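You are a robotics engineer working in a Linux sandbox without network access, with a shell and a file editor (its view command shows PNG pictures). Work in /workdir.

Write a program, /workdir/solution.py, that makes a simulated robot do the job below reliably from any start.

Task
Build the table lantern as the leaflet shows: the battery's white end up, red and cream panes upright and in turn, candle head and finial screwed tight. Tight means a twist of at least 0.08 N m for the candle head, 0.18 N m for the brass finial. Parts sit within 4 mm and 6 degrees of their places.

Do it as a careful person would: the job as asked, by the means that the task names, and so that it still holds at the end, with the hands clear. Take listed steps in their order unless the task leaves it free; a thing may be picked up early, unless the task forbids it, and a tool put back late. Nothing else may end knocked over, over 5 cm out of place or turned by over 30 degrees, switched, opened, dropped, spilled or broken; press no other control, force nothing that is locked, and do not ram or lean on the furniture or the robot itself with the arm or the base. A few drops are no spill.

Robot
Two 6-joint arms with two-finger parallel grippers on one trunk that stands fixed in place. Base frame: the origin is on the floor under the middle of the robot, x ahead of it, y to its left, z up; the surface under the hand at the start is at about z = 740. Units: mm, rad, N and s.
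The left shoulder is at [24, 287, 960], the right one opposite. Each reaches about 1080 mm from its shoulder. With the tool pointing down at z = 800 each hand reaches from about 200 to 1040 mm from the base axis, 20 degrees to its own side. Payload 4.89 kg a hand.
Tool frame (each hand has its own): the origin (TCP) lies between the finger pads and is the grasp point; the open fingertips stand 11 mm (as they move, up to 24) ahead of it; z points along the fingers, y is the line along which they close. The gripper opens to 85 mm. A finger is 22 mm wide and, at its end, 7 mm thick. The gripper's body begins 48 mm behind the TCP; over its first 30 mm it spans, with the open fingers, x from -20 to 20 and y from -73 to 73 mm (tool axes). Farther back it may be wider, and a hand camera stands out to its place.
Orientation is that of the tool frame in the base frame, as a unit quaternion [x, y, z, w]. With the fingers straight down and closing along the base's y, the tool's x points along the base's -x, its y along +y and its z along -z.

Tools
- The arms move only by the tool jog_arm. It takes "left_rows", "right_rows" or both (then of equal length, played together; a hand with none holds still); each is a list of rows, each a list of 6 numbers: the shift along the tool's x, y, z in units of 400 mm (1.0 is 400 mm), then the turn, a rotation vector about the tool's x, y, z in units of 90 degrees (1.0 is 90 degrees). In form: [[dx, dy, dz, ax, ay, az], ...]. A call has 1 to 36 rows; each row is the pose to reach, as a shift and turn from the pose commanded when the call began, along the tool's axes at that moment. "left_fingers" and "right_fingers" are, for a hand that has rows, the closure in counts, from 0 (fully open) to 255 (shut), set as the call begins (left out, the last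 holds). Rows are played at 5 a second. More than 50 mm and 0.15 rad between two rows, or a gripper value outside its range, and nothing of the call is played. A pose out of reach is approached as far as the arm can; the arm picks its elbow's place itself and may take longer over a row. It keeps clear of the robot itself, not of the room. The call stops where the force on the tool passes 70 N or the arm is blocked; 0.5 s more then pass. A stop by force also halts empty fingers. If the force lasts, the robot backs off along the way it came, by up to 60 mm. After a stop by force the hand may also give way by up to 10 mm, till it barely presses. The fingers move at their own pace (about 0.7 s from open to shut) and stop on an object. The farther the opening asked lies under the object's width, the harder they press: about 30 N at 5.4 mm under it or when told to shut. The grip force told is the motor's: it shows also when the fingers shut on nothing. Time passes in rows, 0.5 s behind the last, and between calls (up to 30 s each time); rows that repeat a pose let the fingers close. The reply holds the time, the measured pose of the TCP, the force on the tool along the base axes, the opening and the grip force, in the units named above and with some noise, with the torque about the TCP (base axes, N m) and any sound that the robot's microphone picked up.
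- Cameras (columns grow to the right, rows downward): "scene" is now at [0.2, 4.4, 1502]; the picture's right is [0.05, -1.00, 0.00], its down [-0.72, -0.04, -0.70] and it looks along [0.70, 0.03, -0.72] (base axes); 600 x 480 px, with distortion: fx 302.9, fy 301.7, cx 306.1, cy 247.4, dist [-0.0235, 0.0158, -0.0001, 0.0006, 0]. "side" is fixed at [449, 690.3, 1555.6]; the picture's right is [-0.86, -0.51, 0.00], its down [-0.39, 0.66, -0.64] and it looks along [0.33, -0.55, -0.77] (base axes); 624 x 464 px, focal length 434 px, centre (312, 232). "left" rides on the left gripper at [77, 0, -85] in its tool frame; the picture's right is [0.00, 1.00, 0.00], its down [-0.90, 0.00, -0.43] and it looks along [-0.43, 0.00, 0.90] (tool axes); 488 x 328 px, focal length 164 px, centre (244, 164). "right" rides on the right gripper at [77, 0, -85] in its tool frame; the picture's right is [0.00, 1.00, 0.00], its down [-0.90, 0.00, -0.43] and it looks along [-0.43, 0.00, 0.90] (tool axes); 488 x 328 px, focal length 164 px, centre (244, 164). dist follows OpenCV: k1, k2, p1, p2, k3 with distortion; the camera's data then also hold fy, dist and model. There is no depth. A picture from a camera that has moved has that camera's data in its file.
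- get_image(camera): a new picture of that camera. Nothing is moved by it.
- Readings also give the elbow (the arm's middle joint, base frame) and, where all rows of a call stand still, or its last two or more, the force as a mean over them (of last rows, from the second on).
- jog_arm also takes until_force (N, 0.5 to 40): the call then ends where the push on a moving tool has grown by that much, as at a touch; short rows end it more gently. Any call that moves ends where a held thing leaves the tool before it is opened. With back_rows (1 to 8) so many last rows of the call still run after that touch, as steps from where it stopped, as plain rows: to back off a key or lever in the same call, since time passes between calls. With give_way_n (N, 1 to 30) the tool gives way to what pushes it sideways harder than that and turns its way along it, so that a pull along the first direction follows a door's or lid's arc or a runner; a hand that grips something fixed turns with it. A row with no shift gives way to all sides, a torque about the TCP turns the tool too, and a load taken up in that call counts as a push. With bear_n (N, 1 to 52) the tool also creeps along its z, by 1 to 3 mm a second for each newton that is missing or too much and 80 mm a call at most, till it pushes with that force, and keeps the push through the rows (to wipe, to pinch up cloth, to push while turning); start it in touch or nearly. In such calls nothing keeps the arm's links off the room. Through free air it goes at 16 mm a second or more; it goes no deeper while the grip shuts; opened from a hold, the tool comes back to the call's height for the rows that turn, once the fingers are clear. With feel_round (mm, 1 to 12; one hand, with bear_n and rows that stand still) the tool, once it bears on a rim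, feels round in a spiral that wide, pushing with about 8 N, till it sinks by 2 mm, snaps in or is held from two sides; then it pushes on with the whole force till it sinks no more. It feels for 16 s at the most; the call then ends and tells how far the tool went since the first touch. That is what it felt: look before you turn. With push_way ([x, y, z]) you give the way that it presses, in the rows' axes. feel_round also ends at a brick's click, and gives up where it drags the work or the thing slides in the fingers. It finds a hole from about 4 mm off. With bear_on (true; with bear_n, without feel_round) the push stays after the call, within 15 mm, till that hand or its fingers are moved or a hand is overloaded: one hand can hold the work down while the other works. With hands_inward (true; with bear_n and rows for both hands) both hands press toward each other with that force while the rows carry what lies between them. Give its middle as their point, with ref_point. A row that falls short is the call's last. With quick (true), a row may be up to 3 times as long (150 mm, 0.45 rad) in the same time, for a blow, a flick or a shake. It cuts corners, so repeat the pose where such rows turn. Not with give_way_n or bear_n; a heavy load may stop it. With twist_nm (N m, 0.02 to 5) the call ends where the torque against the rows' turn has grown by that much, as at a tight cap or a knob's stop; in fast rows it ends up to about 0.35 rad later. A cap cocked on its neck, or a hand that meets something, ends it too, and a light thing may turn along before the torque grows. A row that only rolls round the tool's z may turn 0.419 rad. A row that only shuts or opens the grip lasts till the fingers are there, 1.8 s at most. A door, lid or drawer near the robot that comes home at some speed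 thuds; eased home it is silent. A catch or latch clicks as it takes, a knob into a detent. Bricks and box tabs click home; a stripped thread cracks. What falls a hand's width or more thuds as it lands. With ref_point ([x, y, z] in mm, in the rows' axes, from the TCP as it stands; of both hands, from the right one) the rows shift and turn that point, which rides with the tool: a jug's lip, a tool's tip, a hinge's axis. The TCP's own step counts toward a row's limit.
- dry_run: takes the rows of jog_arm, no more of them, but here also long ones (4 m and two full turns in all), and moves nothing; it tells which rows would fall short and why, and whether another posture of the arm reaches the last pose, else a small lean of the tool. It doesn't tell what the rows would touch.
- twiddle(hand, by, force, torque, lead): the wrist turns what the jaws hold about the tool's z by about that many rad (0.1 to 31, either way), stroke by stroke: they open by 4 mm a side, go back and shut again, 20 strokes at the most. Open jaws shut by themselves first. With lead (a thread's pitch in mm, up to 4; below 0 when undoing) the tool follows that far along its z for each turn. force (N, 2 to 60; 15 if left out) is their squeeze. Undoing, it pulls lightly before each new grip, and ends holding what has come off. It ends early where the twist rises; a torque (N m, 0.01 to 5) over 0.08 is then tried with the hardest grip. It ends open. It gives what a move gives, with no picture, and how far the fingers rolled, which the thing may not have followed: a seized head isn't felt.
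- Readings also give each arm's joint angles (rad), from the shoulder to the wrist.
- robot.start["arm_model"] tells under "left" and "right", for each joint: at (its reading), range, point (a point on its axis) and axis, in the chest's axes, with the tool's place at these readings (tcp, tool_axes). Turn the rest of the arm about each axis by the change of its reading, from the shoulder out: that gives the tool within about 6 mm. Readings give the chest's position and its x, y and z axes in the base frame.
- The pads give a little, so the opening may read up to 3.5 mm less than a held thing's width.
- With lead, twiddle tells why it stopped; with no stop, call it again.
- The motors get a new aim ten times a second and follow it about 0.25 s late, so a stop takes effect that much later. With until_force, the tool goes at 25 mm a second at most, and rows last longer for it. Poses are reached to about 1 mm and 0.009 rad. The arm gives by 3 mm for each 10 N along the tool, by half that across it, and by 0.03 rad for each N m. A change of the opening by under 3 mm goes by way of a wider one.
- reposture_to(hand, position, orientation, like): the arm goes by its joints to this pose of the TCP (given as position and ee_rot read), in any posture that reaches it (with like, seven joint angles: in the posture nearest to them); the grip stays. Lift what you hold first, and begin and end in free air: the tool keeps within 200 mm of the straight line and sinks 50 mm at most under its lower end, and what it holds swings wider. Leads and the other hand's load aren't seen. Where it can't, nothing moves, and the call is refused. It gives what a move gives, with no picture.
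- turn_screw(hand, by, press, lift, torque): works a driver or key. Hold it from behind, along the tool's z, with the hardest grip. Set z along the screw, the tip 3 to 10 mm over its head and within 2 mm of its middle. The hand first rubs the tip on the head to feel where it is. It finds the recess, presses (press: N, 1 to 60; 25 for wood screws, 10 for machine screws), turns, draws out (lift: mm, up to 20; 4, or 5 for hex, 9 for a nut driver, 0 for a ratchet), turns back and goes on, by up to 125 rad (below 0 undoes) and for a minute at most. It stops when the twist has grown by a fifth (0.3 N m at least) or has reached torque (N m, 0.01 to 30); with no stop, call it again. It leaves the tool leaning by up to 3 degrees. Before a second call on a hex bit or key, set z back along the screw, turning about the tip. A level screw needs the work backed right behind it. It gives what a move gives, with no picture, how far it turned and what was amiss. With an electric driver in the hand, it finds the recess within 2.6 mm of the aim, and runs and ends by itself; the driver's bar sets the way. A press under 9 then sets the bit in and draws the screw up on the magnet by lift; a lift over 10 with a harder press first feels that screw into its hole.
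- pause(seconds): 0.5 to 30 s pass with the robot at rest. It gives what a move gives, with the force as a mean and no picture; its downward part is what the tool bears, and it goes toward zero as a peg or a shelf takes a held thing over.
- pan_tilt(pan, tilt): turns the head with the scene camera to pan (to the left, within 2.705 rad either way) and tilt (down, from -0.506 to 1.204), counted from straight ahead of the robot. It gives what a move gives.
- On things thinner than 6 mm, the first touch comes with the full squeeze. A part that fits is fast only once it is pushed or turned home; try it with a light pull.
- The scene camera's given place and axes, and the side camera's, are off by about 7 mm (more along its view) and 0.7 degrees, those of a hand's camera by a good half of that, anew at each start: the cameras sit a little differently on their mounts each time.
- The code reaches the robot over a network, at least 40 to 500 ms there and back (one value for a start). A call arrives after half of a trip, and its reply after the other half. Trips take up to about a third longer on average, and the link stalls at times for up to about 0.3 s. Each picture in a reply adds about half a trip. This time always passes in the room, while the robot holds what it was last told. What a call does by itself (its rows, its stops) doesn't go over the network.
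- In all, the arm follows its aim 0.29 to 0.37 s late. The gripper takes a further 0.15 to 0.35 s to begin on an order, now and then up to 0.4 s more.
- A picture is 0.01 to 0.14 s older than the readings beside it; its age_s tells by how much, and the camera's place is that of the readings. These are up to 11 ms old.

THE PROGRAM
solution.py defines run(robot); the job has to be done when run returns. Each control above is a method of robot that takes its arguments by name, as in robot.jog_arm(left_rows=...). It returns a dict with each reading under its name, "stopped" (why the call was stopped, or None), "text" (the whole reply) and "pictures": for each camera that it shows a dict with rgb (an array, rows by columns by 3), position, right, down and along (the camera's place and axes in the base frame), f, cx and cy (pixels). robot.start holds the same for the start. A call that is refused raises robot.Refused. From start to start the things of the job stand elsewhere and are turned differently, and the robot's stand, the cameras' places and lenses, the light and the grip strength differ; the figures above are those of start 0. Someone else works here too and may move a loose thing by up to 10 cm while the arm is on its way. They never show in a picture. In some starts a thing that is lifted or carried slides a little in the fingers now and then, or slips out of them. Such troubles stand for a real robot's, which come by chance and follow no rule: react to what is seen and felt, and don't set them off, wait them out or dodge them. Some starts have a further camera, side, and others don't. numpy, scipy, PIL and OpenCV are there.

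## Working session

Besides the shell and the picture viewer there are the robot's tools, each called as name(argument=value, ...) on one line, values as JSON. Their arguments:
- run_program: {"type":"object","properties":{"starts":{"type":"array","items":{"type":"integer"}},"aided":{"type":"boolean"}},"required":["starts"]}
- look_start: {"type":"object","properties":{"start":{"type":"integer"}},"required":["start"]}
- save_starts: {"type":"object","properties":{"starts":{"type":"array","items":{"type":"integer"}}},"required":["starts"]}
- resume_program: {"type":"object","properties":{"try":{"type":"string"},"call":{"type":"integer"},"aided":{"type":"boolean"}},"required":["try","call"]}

Start 0 reads:
time_s: 0.0
left_position: [539.2, 153.3, 1088.2]
left_ee_rot: [0.0, 1.0, 0.0, 0.0]
left_wrist_force: [-0.6, -0.4, -1.0]
left_moment: [-0.02, -0.02, -0.03]
left_grip_width: 85.2
left_gripper_force: 0.0
left_joint angles: [0.26, 0.101, 0.0, 1.604, 1.705, 1.571, 0.26]
left_elbow: [98.8, 402.4, 1383.7]
right_position: [651.3, -316.4, 1017.3]
right_ee_rot: [0.0, 1.0, 0.0, 0.0]
right_wrist_force: [0.7, -0.3, -0.5]
right_moment: [-0.02, 0.01, 0.01]
right_grip_width: 85.3
right_gripper_force: 0.1
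right_joint angles: [-0.052, 0.26, 0.0, 1.597, 1.859, 1.571, -0.052]
right_elbow: [168.2, -417.9, 1372.0]
chest position: [-0.1, -0.1, 960.0]
chest axes: [[1.0, 0.0, 0.0], [0.0, 1.0, 0.0], [0.0, 0.0, 1.0]]
head pan, tilt: [0.051, 0.801]
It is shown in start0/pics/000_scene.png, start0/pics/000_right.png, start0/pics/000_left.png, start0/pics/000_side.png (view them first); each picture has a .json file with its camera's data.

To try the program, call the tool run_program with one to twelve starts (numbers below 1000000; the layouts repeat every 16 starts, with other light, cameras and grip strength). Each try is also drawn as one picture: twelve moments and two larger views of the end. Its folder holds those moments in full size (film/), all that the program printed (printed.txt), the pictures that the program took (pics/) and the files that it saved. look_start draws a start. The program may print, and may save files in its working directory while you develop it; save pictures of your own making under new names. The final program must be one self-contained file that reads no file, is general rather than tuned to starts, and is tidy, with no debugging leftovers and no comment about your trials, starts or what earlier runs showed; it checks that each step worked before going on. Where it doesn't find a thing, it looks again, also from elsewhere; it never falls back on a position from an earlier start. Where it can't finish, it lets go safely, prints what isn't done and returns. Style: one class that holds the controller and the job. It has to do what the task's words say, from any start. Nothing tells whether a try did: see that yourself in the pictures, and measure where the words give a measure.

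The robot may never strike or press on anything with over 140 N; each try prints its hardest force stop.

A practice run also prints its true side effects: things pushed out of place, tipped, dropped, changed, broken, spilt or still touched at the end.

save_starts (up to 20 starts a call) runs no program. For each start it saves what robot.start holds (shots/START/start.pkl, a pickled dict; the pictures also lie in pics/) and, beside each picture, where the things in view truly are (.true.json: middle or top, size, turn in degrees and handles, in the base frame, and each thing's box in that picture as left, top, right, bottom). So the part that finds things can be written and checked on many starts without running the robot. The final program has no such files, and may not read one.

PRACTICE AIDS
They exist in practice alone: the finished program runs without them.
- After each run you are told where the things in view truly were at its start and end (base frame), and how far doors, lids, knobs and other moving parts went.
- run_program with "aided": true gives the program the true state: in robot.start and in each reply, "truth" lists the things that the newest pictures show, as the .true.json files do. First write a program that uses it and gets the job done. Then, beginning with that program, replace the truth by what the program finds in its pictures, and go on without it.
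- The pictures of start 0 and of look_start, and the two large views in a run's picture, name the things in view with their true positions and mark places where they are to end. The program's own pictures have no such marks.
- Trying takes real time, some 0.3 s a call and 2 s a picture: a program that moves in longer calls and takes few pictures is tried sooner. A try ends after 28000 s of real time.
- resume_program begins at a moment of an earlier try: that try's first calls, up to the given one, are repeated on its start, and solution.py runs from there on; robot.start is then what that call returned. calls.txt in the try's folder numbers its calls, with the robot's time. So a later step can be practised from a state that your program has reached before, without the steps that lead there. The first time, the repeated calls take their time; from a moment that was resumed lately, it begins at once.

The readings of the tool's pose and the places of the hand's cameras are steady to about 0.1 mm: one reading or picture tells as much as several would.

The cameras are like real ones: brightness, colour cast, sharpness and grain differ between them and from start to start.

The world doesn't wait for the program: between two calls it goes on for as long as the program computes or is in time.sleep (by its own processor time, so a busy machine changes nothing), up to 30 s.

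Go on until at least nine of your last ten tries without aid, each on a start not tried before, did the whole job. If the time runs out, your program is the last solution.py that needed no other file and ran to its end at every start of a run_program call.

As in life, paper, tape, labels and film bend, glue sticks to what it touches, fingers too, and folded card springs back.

```bash
cd /workdir; ls -laR . | head -50; cat start0/pics/*.json; nproc; free -g; python3 -c "import cv2, scipy, numpy; print(cv2.__version__, scipy.__version__, numpy.__version__)"
```

```text
.:
total 16
drwxr-xr-x  4 agent agent 4096 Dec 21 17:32 .
drwxr-xr-x 22 root  root  4096 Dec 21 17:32 ..
drwxr-xr-x  2 agent agent 4096 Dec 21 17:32 pics
drwxr-xr-x  3 agent agent 4096 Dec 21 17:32 start0

./pics:
total 8
drwxr-xr-x 2 agent agent 4096 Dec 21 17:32 .
drwxr-xr-x 4 agent agent 4096 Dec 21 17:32 ..

./start0:
total 12
drwxr-xr-x 3 agent agent 4096 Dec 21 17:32 .
drwxr-xr-x 4 agent agent 4096 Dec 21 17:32 ..
drwxr-xr-x 2 agent agent 4096 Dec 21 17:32 pics

./start0/pics:
total 1196
drwxr-xr-x 2 agent agent   4096 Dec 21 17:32 .
drwxr-xr-x 3 agent agent   4096 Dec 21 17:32 ..
-rw-r--r-- 1 agent agent    191 Jan  1  1970 000_left.json
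-rw-r--r-- 1 agent agent 199197 Jan  1  1970 000_left.png
-rw-r--r-- 1 agent agent    194 Jan  1  1970 000_right.json
-rw-r--r-- 1 agent agent 195563 Jan  1  1970 000_right.png
-rw-r--r-- 1 agent agent    270 Jan  1  1970 000_scene.json
-rw-r--r-- 1 agent agent 365841 Jan  1  1970 000_scene.png
-rw-r--r-- 1 agent agent    195 Jan  1  1970 000_side.json
-rw-r--r-- 1 agent agent 430282 Jan  1  1970 000_side.png
{"position": [462.1, 153.8, 1173.2], "right": [-0.0004, 1.0, 0.0001], "down": [0.9023, 0.0003, 0.431], "along": [0.431, 0.0002, -0.9023], "f": 164.5, "cx": 244.0, "cy": 164.0, "age_s": 0.041}{"position": [575.0, -316.0, 1102.2], "right": [-0.0007, 1.0, 0.0001], "down": [0.9023, 0.0006, 0.4312], "along": [0.4312, 0.0004, -0.9023], "f": 164.5, "cx": 244.0, "cy": 164.0, "age_s": 0.039}{"position": [0.2, 4.4, 1502.0], "right": [0.0501, -0.9987, 0.0], "down": [-0.7168, -0.036, -0.6964], "along": [0.6955, 0.0349, -0.7177], "f": 302.9, "cx": 306.1, "cy": 247.4, "fy": 301.7, "dist": [-0.0235, 0.0158, -0.0001, 0.0006, 0], "model": "radial", "age_s": 0.053}{"position": [449.0, 690.3, 1555.6], "right": [-0.8582, -0.5134, 0.0], "down": [-0.3949, 0.66, -0.6391], "along": [0.3281, -0.5484, -0.7691], "f": 434.5, "cx": 312.0, "cy": 232.0, "age_s": 0.044}2
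               total        used        free      shared  buff/cache   available
Mem:               3           0           3           0           0           3
Swap:              0           0           0
4.12.0 1.16.1 2.3.5
```

View /workdir/start0/pics/000_scene.png

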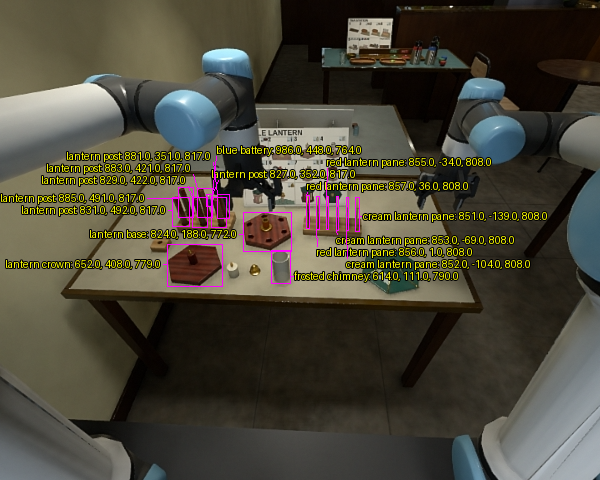

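View /workdir/start0/pics/000_right.png

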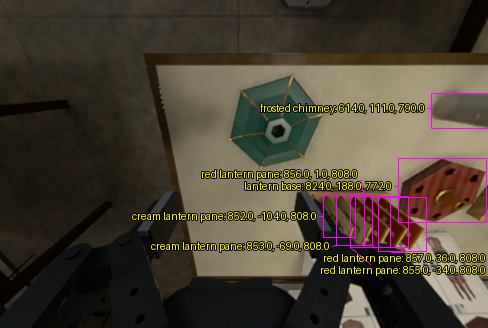

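View /workdir/start0/pics/000_left.png

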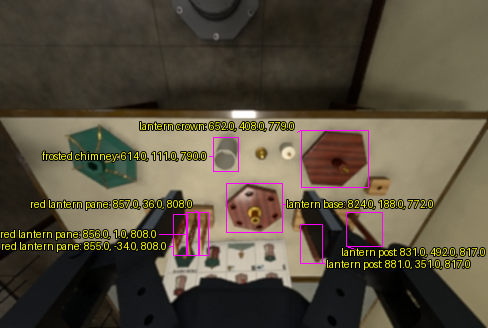

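View /workdir/start0/pics/000_side.png

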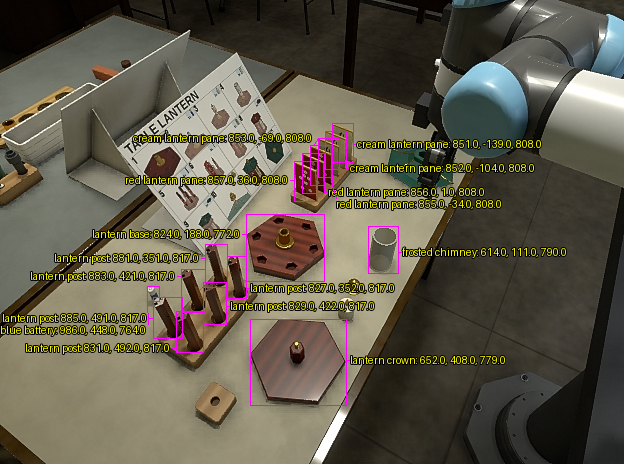

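save_starts(starts=[0,1,2,3,4,5,6,7,8,9,10,11,12,13,14,15])

```text
shots/0: start.pkl, pics/000_scene.true.json, pics/000_right.true.json, pics/000_left.true.json, pics/000_side.true.json
shots/1: start.pkl, pics/000_scene.true.json, pics/000_right.true.json, pics/000_left.true.json, pics/000_side.true.json
shots/2: start.pkl, pics/000_scene.true.json, pics/000_right.true.json, pics/000_left.true.json, pics/000_side.true.json
shots/3: start.pkl, pics/000_scene.true.json, pics/000_right.true.json, pics/000_left.true.json, pics/000_side.true.json
shots/4: start.pkl, pics/000_scene.true.json, pics/000_right.true.json, pics/000_left.true.json, pics/000_side.true.json
shots/5: start.pkl, pics/000_scene.true.json, pics/000_right.true.json, pics/000_left.true.json, pics/000_side.true.json
shots/6: start.pkl, pics/000_scene.true.json, pics/000_right.true.json, pics/000_left.true.json, pics/000_side.true.json
shots/7: start.pkl, pics/000_scene.true.json, pics/000_right.true.json, pics/000_left.true.json, pics/000_side.true.json
shots/8: start.pkl, pics/000_scene.true.json, pics/000_right.true.json, pics/000_left.true.json, pics/000_side.true.json
shots/9: start.pkl, pics/000_scene.true.json, pics/000_right.true.json, pics/000_left.true.json, pics/000_side.true.json
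shots/10: start.pkl, pics/000_scene.true.json, pics/000_right.true.json, pics/000_left.true.json, pics/000_side.true.json
shots/11: start.pkl, pics/000_scene.true.json, pics/000_right.true.json, pics/000_left.true.json, pics/000_side.true.json
shots/12: start.pkl, pics/000_scene.true.json, pics/000_right.true.json, pics/000_left.true.json, pics/000_side.true.json
shots/13: start.pkl, pics/000_scene.true.json, pics/000_right.true.json, pics/000_left.true.json, pics/000_side.true.json
shots/14: start.pkl, pics/000_scene.true.json, pics/000_right.true.json, pics/000_left.true.json, pics/000_side.true.json
shots/15: start.pkl, pics/000_scene.true.json, pics/000_right.true.json, pics/000_left.true.json, pics/000_side.true.json
```

look_start(start=1)

```text
time_s: 0.0
left_position: [644.3, 57.6, 1008.1]
left_ee_rot: [0.0, 1.0, 0.0, 0.0]
left_wrist_force: [-0.4, 0.4, -0.1]
left_moment: [-0.03, -0.01, 0.0]
left_grip_width: 85.3
left_gripper_force: 0.0
left_joint angles: [0.36, 0.469, 0.0, 1.33, 1.799, 1.571, 0.36]
left_elbow: [237.4, 348.3, 1338.3]
right_position: [576.6, -402.6, 1021.3]
right_ee_rot: [0.0, 1.0, 0.0, 0.0]
right_wrist_force: [0.1, -0.2, 0.1]
right_moment: [-0.02, -0.02, -0.02]
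right_grip_width: 85.4
right_gripper_force: 0.0
right_joint angles: [-0.229, 0.063, 0.0, 1.822, 1.883, 1.571, -0.229]
right_elbow: [87.1, -418.4, 1385.1]
chest position: [0.1, -0.0, 960.0]
chest axes: [[1.0, 0.0, 0.0], [0.0, 1.0, 0.0], [0.0, 0.0, 1.0]]
head pan, tilt: [-0.024, 0.815]
pictures: runs/002_start1/pics/000_scene.png, runs/002_start1/pics/000_right.png, runs/002_start1/pics/000_left.png, runs/002_start1/pics/000_side.png
```

```bash
cd /workdir; ls shots/0 shots/0/pics; for c in scene side left right; do echo $c; python3 -c "
import json
d=json.load(open('shots/0/pics/000_$c.true.json'))
if isinstance(d,list):
  for x in d: print(x)
else: print(d)
"; done; python3 -c "
import pickle
d=pickle.load(open('shots/0/start.pkl','rb'))
for k,v in d.items():
  if k!='pictures': print(k,v)
  else:
    for c,p in v.items(): print(c,{a:(b if a!='rgb' else b.shape) for a,b in p.items()})
"
```

```text
shots/0:
pics
start.pkl

shots/0/pics:
000_left.json
000_left.png
000_left.true.json
000_right.json
000_right.png
000_right.true.json
000_scene.json
000_scene.png
000_scene.true.json
000_side.json
000_side.png
000_side.true.json
scene
{'time_s': 0.0, 'things': [{'name': 'lantern base', 'centre': [824.0, 188.0, 772.0], 'size': [190.0, 165.0, 65.0], 'yaw': 15.0, 'tilt': 0, 'foot_top_z': [740.0, 805.0], 'box': [243, 212, 291, 251]}, {'name': 'lantern post', 'centre': [831.0, 492.0, 817.0], 'size': [19.0, 26.0, 142.0], 'yaw': 179.0, 'tilt': 0, 'foot_top_z': [746.0, 888.0], 'box': [172, 197, 189, 226]}, {'name': 'red lantern pane', 'centre': [857.0, 36.0, 808.0], 'size': [60.0, 4.0, 125.0], 'yaw': -2.0, 'tilt': 2, 'foot_top_z': [746.0, 871.0], 'box': [306, 195, 309, 228]}, {'name': 'lantern post', 'centre': [829.0, 422.0, 817.0], 'size': [19.0, 26.0, 142.0], 'yaw': 179.0, 'tilt':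 0, 'foot_top_z': [746.0, 888.0], 'box': [192, 197, 207, 227]}, {'name': 'cream lantern pane', 'centre': [853.0, -69.0, 808.0], 'size': [60.0, 4.0, 125.0], 'yaw': -2.0, 'tilt': 2, 'foot_top_z': [746.0, 871.0], 'box': [336, 196, 338, 230]}, {'name': 'lantern post', 'centre': [827.0, 352.0, 817.0], 'size': [19.0, 26.0, 142.0], 'yaw': 179.0, 'tilt': 0, 'foot_top_z': [746.0, 888.0], 'box': [211, 197, 226, 227]}, {'name': 'red lantern pane', 'centre': [856.0, 1.0, 808.0], 'size': [60.0, 4.0, 125.0], 'yaw': -2.0, 'tilt': 2, 'foot_top_z': [746.0, 871.0], 'box': [316, 196, 319, 229]}, {'name': 'lantern post', 'centre': [885.0, 491.0, 817.0], 'size': [19.0, 26.0, 142.0], 'yaw': 179.0, 'tilt': 0, 'foot_top_z': [746.0, 888.0], 'box': [178, 187, 193, 217]}, {'name': 'cream lantern pane', 'centre': [852.0, -104.0, 808.0], 'size': [60.0, 4.0, 125.0], 'yaw': -2.0, 'tilt': 2, 'foot_top_z': [746.0, 871.0], 'box': [346, 197, 348, 230]}, {'name': 'lantern post', 'centre': [883.0, 421.0, 817.0], 'size': [19.0, 26.0, 142.0], 'yaw': 179.0, 'tilt': 0, 'foot_top_z': [746.0, 888.0], 'box': [197, 188, 212, 217]}, {'name': 'red lantern pane', 'centre': [855.0, -34.0, 808.0], 'size': [60.0, 4.0, 125.0], 'yaw': -2.0, 'tilt': 2, 'foot_top_z': [746.0, 871.0], 'box': [326, 196, 328, 229]}, {'name': 'lantern post', 'centre': [881.0, 351.0, 817.0], 'size': [19.0, 26.0, 142.0], 'yaw': 179.0, 'tilt': 0, 'foot_top_z': [746.0, 888.0], 'box': [217, 194, 229, 218]}, {'name': 'cream lantern pane', 'centre': [851.0, -139.0, 808.0], 'size': [60.0, 4.0, 125.0], 'yaw': -2.0, 'tilt': 2, 'foot_top_z': [746.0, 871.0], 'box': [355, 197, 359, 231]}, {'name': 'blue battery', 'centre': [986.0, 448.0, 764.0], 'size': [14.0, 14.0, 49.0], 'yaw': -65.0, 'tilt': 0, 'foot_top_z': [740.0, 789.0], 'box': [206, 194, 212, 206]}, {'name':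 'frosted chimney', 'centre': [614.0, 111.0, 790.0], 'size': [53.0, 53.0, 100.0], 'yaw': 4.0, 'tilt': 0, 'foot_top_z': [740.0, 840.0], 'box': [271, 250, 290, 283]}, {'name': 'lantern crown', 'centre': [652.0, 408.0, 779.0], 'size': [186.0, 161.0, 78.0], 'yaw': -94.0, 'tilt': 0, 'foot_top_z': [740.0, 818.0], 'box': [167, 244, 222, 286]}]}
side
{'time_s': 0.0, 'things': [{'name': 'lantern base', 'centre': [824.0, 188.0, 772.0], 'size': [190.0, 165.0, 65.0], 'yaw': 15.0, 'tilt': 0, 'foot_top_z': [740.0, 805.0], 'box': [246, 214, 324, 281]}, {'name': 'lantern post', 'centre': [831.0, 492.0, 817.0], 'size': [19.0, 26.0, 142.0], 'yaw': 179.0, 'tilt': 0, 'foot_top_z': [746.0, 888.0], 'box': [176, 311, 203, 352]}, {'name': 'red lantern pane', 'centre': [857.0, 36.0, 808.0], 'size': [60.0, 4.0, 125.0], 'yaw': -2.0, 'tilt': 2, 'foot_top_z': [746.0, 871.0], 'box': [294, 161, 317, 201]}, {'name': 'lantern post', 'centre': [829.0, 422.0, 817.0], 'size': [19.0, 26.0, 142.0], 'yaw': 179.0, 'tilt': 0, 'foot_top_z': [746.0, 888.0], 'box': [203, 282, 226, 324]}, {'name': 'cream lantern pane', 'centre': [853.0, -69.0, 808.0], 'size': [60.0, 4.0, 125.0], 'yaw': -2.0, 'tilt': 2, 'foot_top_z': [746.0, 871.0], 'box': [318, 138, 339, 177]}, {'name': 'lantern post', 'centre': [827.0, 352.0, 817.0], 'size': [19.0, 26.0, 142.0], 'yaw': 179.0, 'tilt': 0, 'foot_top_z': [746.0, 888.0], 'box': [227, 256, 246, 298]}, {'name': 'red lantern pane', 'centre': [856.0, 1.0, 808.0], 'size': [60.0, 4.0, 125.0], 'yaw': -2.0, 'tilt': 2, 'foot_top_z': [746.0, 871.0], 'box': [302, 153, 324, 193]}, {'name': 'lantern post', 'centre': [885.0, 491.0, 817.0], 'size': [19.0, 26.0, 142.0], 'yaw': 179.0, 'tilt': 0, 'foot_top_z': [746.0, 888.0], 'box': [153, 297, 182, 338]}, {'name': 'cream lantern pane', 'centre': [852.0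, -104.0, 808.0], 'size': [60.0, 4.0, 125.0], 'yaw': -2.0, 'tilt': 2, 'foot_top_z': [746.0, 871.0], 'box': [325, 131, 346, 169]}, {'name': 'lantern post', 'centre': [883.0, 421.0, 817.0], 'size': [19.0, 26.0, 142.0], 'yaw': 179.0, 'tilt': 0, 'foot_top_z': [746.0, 888.0], 'box': [181, 269, 205, 312]}, {'name': 'red lantern pane', 'centre': [855.0, -34.0, 808.0], 'size': [60.0, 4.0, 125.0], 'yaw': -2.0, 'tilt': 2, 'foot_top_z': [746.0, 871.0], 'box': [310, 145, 332, 185]}, {'name': 'lantern post', 'centre': [881.0, 351.0, 817.0], 'size': [19.0, 26.0, 142.0], 'yaw': 179.0, 'tilt': 0, 'foot_top_z': [746.0, 888.0], 'box': [205, 244, 227, 287]}, {'name': 'cream lantern pane', 'centre': [851.0, -139.0, 808.0], 'size': [60.0, 4.0, 125.0], 'yaw': -2.0, 'tilt': 2, 'foot_top_z': [746.0, 871.0], 'box': [332, 123, 353, 162]}, {'name': 'blue battery', 'centre': [986.0, 448.0, 764.0], 'size': [14.0, 14.0, 49.0], 'yaw': -65.0, 'tilt': 0, 'foot_top_z': [740.0, 789.0], 'box': [147, 286, 159, 301]}, {'name': 'frosted chimney', 'centre': [614.0, 111.0, 790.0], 'size': [53.0, 53.0, 100.0], 'yaw': 4.0, 'tilt': 0, 'foot_top_z': [740.0, 840.0], 'box': [368, 226, 398, 273]}, {'name': 'lantern crown', 'centre': [652.0, 408.0, 779.0], 'size': [186.0, 161.0, 78.0], 'yaw': -94.0, 'tilt': 0, 'foot_top_z': [740.0, 818.0], 'box': [250, 319, 346, 405]}]}
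left
{'time_s': 0.0, 'things': [{'name': 'lantern base', 'centre': [824.0, 188.0, 772.0], 'size': [190.0, 165.0, 65.0], 'yaw': 15.0, 'tilt': 0, 'foot_top_z': [740.0, 805.0], 'box': [226, 183, 282, 232]}, {'name': 'lantern post', 'centre': [831.0, 492.0, 817.0], 'size': [19.0, 26.0, 142.0], 'yaw': 179.0, 'tilt': 0, 'foot_top_z': [746.0, 888.0], 'box': [346, 212, 382, 246]}, {'name': 'red lantern pane', 'centre': [857.0, 36.0, 808.0], 'size': [60.0, 4.0, 125.0], 'yaw': -2.0, 'tilt': 2, 'foot_top_z': [746.0, 871.0], 'box': [199, 212, 208, 255]}, {'name': 'lantern post', 'centre': [829.0, 422.0, 817.0], 'size': [19.0, 26.0, 142.0], 'yaw': 179.0, 'tilt': 0, 'foot_top_z': [746.0, 888.0]}, {'name': 'cream lantern pane', 'centre': [853.0, -69.0, 808.0], 'size': [60.0, 4.0, 125.0], 'yaw': -2.0, 'tilt': 2, 'foot_top_z': [746.0, 871.0]}, {'name': 'lantern post', 'centre': [827.0, 352.0, 817.0], 'size': [19.0, 26.0, 142.0], 'yaw': 179.0, 'tilt': 0, 'foot_top_z': [746.0, 888.0]}, {'name': 'red lantern pane', 'centre': [856.0, 1.0, 808.0], 'size': [60.0, 4.0, 125.0], 'yaw': -2.0, 'tilt': 2, 'foot_top_z': [746.0, 871.0], 'box': [186, 212, 198, 255]}, {'name': 'lantern post', 'centre': [885.0, 491.0, 817.0], 'size': [19.0, 26.0, 142.0], 'yaw': 179.0, 'tilt': 0, 'foot_top_z': [746.0, 888.0]}, {'name': 'cream lantern pane', 'centre': [852.0, -104.0, 808.0], 'size': [60.0, 4.0, 125.0], 'yaw': -2.0, 'tilt': 2, 'foot_top_z': [746.0, 871.0]}, {'name': 'lantern post', 'centre': [883.0, 421.0, 817.0], 'size': [19.0, 26.0, 142.0], 'yaw': 179.0, 'tilt': 0, 'foot_top_z': [746.0, 888.0]}, {'name': 'red lantern pane', 'centre': [855.0, -34.0, 808.0], 'size': [60.0, 4.0, 125.0], 'yaw': -2.0, 'tilt': 2, 'foot_top_z': [746.0, 871.0], 'box': [173, 214, 187, 255]}, {'name': 'lantern post', 'centre': [881.0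, 351.0, 817.0], 'size': [19.0, 26.0, 142.0], 'yaw': 179.0, 'tilt': 0, 'foot_top_z': [746.0, 888.0], 'box': [300, 224, 322, 263]}, {'name': 'cream lantern pane', 'centre': [851.0, -139.0, 808.0], 'size': [60.0, 4.0, 125.0], 'yaw': -2.0, 'tilt': 2, 'foot_top_z': [746.0, 871.0]}, {'name': 'blue battery', 'centre': [986.0, 448.0, 764.0], 'size': [14.0, 14.0, 49.0], 'yaw': -65.0, 'tilt': 0, 'foot_top_z': [740.0, 789.0]}, {'name': 'frosted chimney', 'centre': [614.0, 111.0, 790.0], 'size': [53.0, 53.0, 100.0], 'yaw': 4.0, 'tilt': 0, 'foot_top_z': [740.0, 840.0], 'box': [213, 137, 238, 171]}, {'name': 'lantern crown', 'centre': [652.0, 408.0, 779.0], 'size': [186.0, 161.0, 78.0], 'yaw': -94.0, 'tilt': 0, 'foot_top_z': [740.0, 818.0], 'box': [301, 130, 368, 187]}]}
right
{'time_s': 0.0, 'things': [{'name': 'lantern base', 'centre': [824.0, 188.0, 772.0], 'size': [190.0, 165.0, 65.0], 'yaw': 15.0, 'tilt': 0, 'foot_top_z': [740.0, 805.0], 'box': [398, 158, 486, 222]}, {'name': 'lantern post', 'centre': [831.0, 492.0, 817.0], 'size': [19.0, 26.0, 142.0], 'yaw': 179.0, 'tilt': 0, 'foot_top_z': [746.0, 888.0]}, {'name': 'red lantern pane', 'centre': [857.0, 36.0, 808.0], 'size': [60.0, 4.0, 125.0], 'yaw': -2.0, 'tilt': 2, 'foot_top_z': [746.0, 871.0], 'box': [378, 197, 426, 251]}, {'name': 'lantern post', 'centre': [829.0, 422.0, 817.0], 'size': [19.0, 26.0, 142.0], 'yaw': 179.0, 'tilt': 0, 'foot_top_z': [746.0, 888.0]}, {'name': 'cream lantern pane', 'centre': [853.0, -69.0, 808.0], 'size': [60.0, 4.0, 125.0], 'yaw': -2.0, 'tilt': 2, 'foot_top_z': [746.0, 871.0], 'box': [336, 195, 372, 245]}, {'name': 'lantern post', 'centre': [827.0, 352.0, 817.0], 'size': [19.0, 26.0, 142.0], 'yaw': 179.0, 'tilt': 0, 'foot_top_z': [746.0, 888.0]}, {'name': 'red lantern pane', 'centre': [856.0, 1.0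, 808.0], 'size': [60.0, 4.0, 125.0], 'yaw': -2.0, 'tilt': 2, 'foot_top_z': [746.0, 871.0], 'box': [364, 196, 408, 247]}, {'name': 'lantern post', 'centre': [885.0, 491.0, 817.0], 'size': [19.0, 26.0, 142.0], 'yaw': 179.0, 'tilt': 0, 'foot_top_z': [746.0, 888.0]}, {'name': 'cream lantern pane', 'centre': [852.0, -104.0, 808.0], 'size': [60.0, 4.0, 125.0], 'yaw': -2.0, 'tilt': 2, 'foot_top_z': [746.0, 871.0], 'box': [323, 195, 355, 237]}, {'name': 'lantern post', 'centre': [883.0, 421.0, 817.0], 'size': [19.0, 26.0, 142.0], 'yaw': 179.0, 'tilt': 0, 'foot_top_z': [746.0, 888.0]}, {'name': 'red lantern pane', 'centre': [855.0, -34.0, 808.0], 'size': [60.0, 4.0, 125.0], 'yaw': -2.0, 'tilt': 2, 'foot_top_z': [746.0, 871.0], 'box': [350, 196, 390, 247]}, {'name': 'lantern post', 'centre': [881.0, 351.0, 817.0], 'size': [19.0, 26.0, 142.0], 'yaw': 179.0, 'tilt': 0, 'foot_top_z': [746.0, 888.0]}, {'name': 'cream lantern pane', 'centre': [851.0, -139.0, 808.0], 'size': [60.0, 4.0, 125.0], 'yaw': -2.0, 'tilt': 2, 'foot_top_z': [746.0, 871.0]}, {'name': 'blue battery', 'centre': [986.0, 448.0, 764.0], 'size': [14.0, 14.0, 49.0], 'yaw': -65.0, 'tilt': 0, 'foot_top_z': [740.0, 789.0]}, {'name': 'frosted chimney', 'centre': [614.0, 111.0, 790.0], 'size': [53.0, 53.0, 100.0], 'yaw': 4.0, 'tilt': 0, 'foot_top_z': [740.0, 840.0], 'box': [431, 93, 488, 128]}, {'name': 'lantern crown', 'centre': [652.0, 408.0, 779.0], 'size': [186.0, 161.0, 78.0], 'yaw': -94.0, 'tilt': 0, 'foot_top_z': [740.0, 818.0]}]}
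stopped None
text time_s: 0.0
left_position: [539.2, 153.3, 1088.2]
left_ee_rot: [0.0, 1.0, 0.0, 0.0]
left_wrist_force: [-0.6, -0.4, -1.0]
left_moment: [-0.02, -0.02, -0.03]
left_grip_width: 85.2
left_gripper_force: 0.0
left_joint angles: [0.26, 0.101, 0.0, 1.604, 1.705, 1.571, 0.26]
left_elbow: [98.8, 402.4, 1383.7]
right_position: [651.3, -316.4, 1017.3]
right_ee_rot: [0.0, 1.0, 0.0, 0.0]
right_wrist_force: [0.7, -0.3, -0.5]
right_moment: [-0.02, 0.01, 0.01]
right_grip_width: 85.3
right_gripper_force: 0.1
right_joint angles: [-0.052, 0.26, 0.0, 1.597, 1.859, 1.571, -0.052]
right_elbow: [168.2, -417.9, 1372.0]
chest position: [-0.1, -0.1, 960.0]
chest axes: [[1.0, 0.0, 0.0], [0.0, 1.0, 0.0], [0.0, 0.0, 1.0]]
head pan, tilt: [0.051, 0.801]
time_s 0.0
left_position [539.2, 153.3, 1088.2]
left_ee_rot [0.0, 1.0, 0.0, 0.0]
left_wrist_force [-0.6, -0.4, -1.0]
left_moment [-0.02, -0.02, -0.03]
left_grip_width 85.2
left_gripper_force 0.0
left_joint angles [0.26, 0.101, 0.0, 1.604, 1.705, 1.571, 0.26]
left_elbow [98.8, 402.4, 1383.7]
right_position [651.3, -316.4, 1017.3]
right_ee_rot [0.0, 1.0, 0.0, 0.0]
right_wrist_force [0.7, -0.3, -0.5]
right_moment [-0.02, 0.01, 0.01]
right_grip_width 85.3
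right_gripper_force 0.1
right_joint angles [-0.052, 0.26, 0.0, 1.597, 1.859, 1.571, -0.052]
right_elbow [168.2, -417.9, 1372.0]
chest position [-0.1, -0.1, 960.0]
chest axes [[1.0, 0.0, 0.0], [0.0, 1.0, 0.0], [0.0, 0.0, 1.0]]
head pan, tilt [0.051, 0.801]
scene {'position': array([2.000e-01, 4.400e+00, 1.502e+03]), 'right': array([ 0.0501, -0.9987,  0.    ]), 'down': array([-0.7168, -0.036 , -0.6964]), 'along': array([ 0.6955,  0.0349, -0.7177]), 'f': 302.9, 'cx': 306.1, 'cy': 247.4, 'fy': 301.7, 'dist': array([-0.0235,  0.0158, -0.0001,  0.0006,  0.    ]), 'model': 'radial', 'age_s': 0.053, 'rgb': (480, 600, 3)}
right {'position': array([ 575. , -316. , 1102.2]), 'right': array([-7.e-04,  1.e+00,  1.e-04]), 'down': array([9.023e-01, 6.000e-04, 4.312e-01]), 'along': array([ 4.312e-01,  4.000e-04, -9.023e-01]), 'f': 164.5, 'cx': 244.0, 'cy': 164.0, 'age_s': 0.039, 'rgb': (328, 488, 3)}
left {'position': array([ 462.1,  153.8, 1173.2]), 'right': array([-4.e-04,  1.e+00,  1.e-04]), 'down': array([9.023e-01, 3.000e-04, 4.310e-01]), 'along': array([ 4.310e-01,  2.000e-04, -9.023e-01]), 'f': 164.5, 'cx': 244.0, 'cy': 164.0, 'age_s': 0.041, 'rgb': (328, 488, 3)}
side {'position': array([ 449. ,  690.3, 1555.6]), 'right': array([-0.8582, -0.5134,  0.    ]), 'down': array([-0.3949,  0.66  , -0.6391]), 'along': array([ 0.3281, -0.5484, -0.7691]), 'f': 434.5, 'cx': 312.0, 'cy': 232.0, 'age_s': 0.044, 'rgb': (464, 624, 3)}
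arm_model {'left': {'at': [0.26093, 0.10193, 0.0, 1.60308, 1.70501, 1.5708, 0.26093], 'range': [[-2.96706, 2.96706], [-1.65806, 1.95477], [0.0, 0.0], [0.03491, 2.86234], [-1.15192, 4.76475], [-2.96706, 2.96706], [-3.05433, 3.05433]], 'point': [[60.0, 420.0, 0.0], [24.4, 286.7, 0.0], [24.4, 286.7, 0.0], [100.0, 402.1, 422.8], [475.3, 301.9, 370.3], [442.5, 179.2, 370.3], [539.2, 153.4, 270.3]], 'axis': [[0.0, 0.0, -1.0], [0.2579, 0.9662, 0.0], [0.0, 0.0, 0.0], [0.2579, 0.9662, 0.0], [-0.2579, -0.9662, 0.0], [0.9662, -0.2579, 0.0], [0.0, 0.0001, 1.0]], 'slides': [False, False, False, False, False, False, False], 'tcp': [539.2, 153.4, 128.3], 'tool_axes': [[-1.0, 0.0, 0.0], [0.0, 1.0, -0.0001], [0.0, -0.0001, -1.0]]}, 'right': {'at': [-0.05184, 0.26075, 0.0, 1.5975, 1.85843, 1.5708, -0.05184], 'range': [[-2.96706, 2.96706], [-1.65806, 1.95477], [0.0, 0.0], [0.03491, 2.86234], [-1.15192, 4.76475], [-2.96706, 2.96706], [-3.05433, 3.05433]], 'point': [[60.0, -420.0, 0.0], [67.1, -282.2, 0.0], [67.1, -282.2, 0.0], [169.8, -418.7, 410.6], [545.2, -438.1, 299.4], [551.8, -311.3, 299.4], [651.7, -316.5, 199.4]], 'axis': [[0.0, 0.0, 1.0], [0.0518, 0.9987, 0.0], [0.0, 0.0, 0.0], [0.0518, 0.9987, 0.0], [-0.0518, -0.9987, 0.0], [-0.9987, 0.0518, 0.0], [0.0, 0.0, -1.0]], 'slides': [False, False, False, False, False, False, False], 'tcp': [651.7, -316.5, 57.4], 'tool_axes': [[-1.0, 0.0, 0.0], [0.0, 1.0, 0.0], [0.0, 0.0, -1.0]]}}
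```

```bash
cd /workdir; mkdir -p v; cat > mont.py <<'E'
import sys, pickle, numpy as np, cv2
def mont(ims, cols):
    h=max(i.shape[0] for i in ims); w=max(i.shape[1] for i in ims)
    rows=(len(ims)+cols-1)//cols
    o=np.zeros((rows*h,cols*w,3),np.uint8)
    for k,i in enumerate(ims):
        o[k//cols*h:k//cols*h+i.shape[0],k%cols*w:k%cols*w+i.shape[1]]=i
    return o
E
python3 - <<'E'
import pickle,cv2,numpy as np
from mont import mont
ims=[]
for s in range(16):
    d=pickle.load(open(f'shots/{s}/start.pkl','rb'))
    im=d['pictures']['scene']['rgb'][60:380,40:560,::-1].copy()
    cv2.putText(im,str(s),(5,20),0,0.7,(0,255,255),2)
    ims.append(im)
    print(s,d['pictures']['scene']['position'],d['head pan, tilt'],d['left_position'],d['right_position'], list(d['pictures']))
cv2.imwrite('v/a.png',mont(ims[:9],3))
cv2.imwrite('v/b.png',mont(ims[9:],3))
d=pickle.load(open(f'shots/0/start.pkl','rb'))
cv2.imwrite('v/c.png',cv2.resize(d['pictures']['side']['rgb'][30:440,80:480,::-1],None,fx=3.5,fy=3.5,interpolation=cv2.INTER_CUBIC))
E
```

```text
0 [2.000e-01 4.400e+00 1.502e+03] [0.051, 0.801] [539.2, 153.3, 1088.2] [651.3, -316.4, 1017.3] ['scene', 'right', 'left', 'side']
1 [-5.0000e-01 -2.0000e+00  1.5006e+03] [-0.024, 0.815] [644.3, 57.6, 1008.1] [576.6, -402.6, 1021.3] ['scene', 'right', 'left', 'side']
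2 [   6.5    9.  1514.7] [0.096, 0.658] [690.2, 209.7, 988.9] [643.4, -339.2, 1063.6] ['scene', 'right', 'left', 'side']
3 [-7.0000e-01  7.1000e+00  1.5007e+03] [0.084, 0.815] [544.8, 133.0, 1059.3] [565.6, -298.1, 1066.3] ['scene', 'right', 'left', 'side']
4 [  -7.5   28.4 1497.5] [0.347, 0.853] [403.6, 633.0, 1002.5] [671.4, -247.4, 1055.5] ['scene', 'right', 'left', 'side']
5 [   9.    11.7 1521.8] [0.124, 0.583] [413.1, 627.0, 1066.1] [576.5, -281.1, 993.9] ['scene', 'right', 'left', 'side']
6 [-1.4000e+00  1.5700e+01  1.5016e+03] [0.183, 0.805] [564.0, 275.6, 1040.9] [539.9, -151.1, 1077.1] ['scene', 'right', 'left', 'side']
7 [   9.3    4.9 1505.6] [0.051, 0.712] [553.1, 90.6, 1028.2] [556.0, -341.8, 1048.0] ['scene', 'right', 'left', 'side']
8 [-3.0000e-01  1.4900e+01  1.5031e+03] [0.173, 0.787] [394.7, 614.3, 1017.5] [659.2, -248.9, 1007.7] ['scene', 'right', 'left', 'side']
9 [   4.9   17.8 1514. ] [0.194, 0.665] [579.6, 185.4, 1041.6] [628.4, -336.9, 1024.0] ['scene', 'right', 'left', 'side']
10 [-5.0000e-01  3.5000e+00  1.5008e+03] [0.042, 0.813] [548.7, 114.6, 1092.9] [602.5, -357.1, 1080.2] ['scene', 'right', 'left', 'side']
11 [ 1.8000e+00 -1.4000e+00  1.5045e+03] [-0.016, 0.771] [543.9, 135.1, 1061.7] [517.8, -337.9, 1002.6] ['scene', 'right', 'left', 'side']
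12 [  -5.6   23.6 1498.1] [0.286, 0.846] [507.4, 238.1, 1076.1] [535.2, -166.3, 1039.1] ['scene', 'right', 'left', 'side']
13 [   1.5   11.9 1499.7] [0.136, 0.801] [538.5, 155.8, 1094.4] [553.5, -315.5, 1079.3] ['scene', 'right', 'left', 'side']
14 [   2.2    2.1 1505.2] [0.024, 0.763] [419.1, 563.9, 1140.9] [659.9, -374.6, 1082.5] ['scene', 'right', 'left', 'side']
15 [-3.0000e-01  1.4000e+01  1.5028e+03] [0.161, 0.791] [525.5, 194.7, 1077.2] [634.0, -307.9, 1009.6] ['scene', 'right', 'left', 'side']
```

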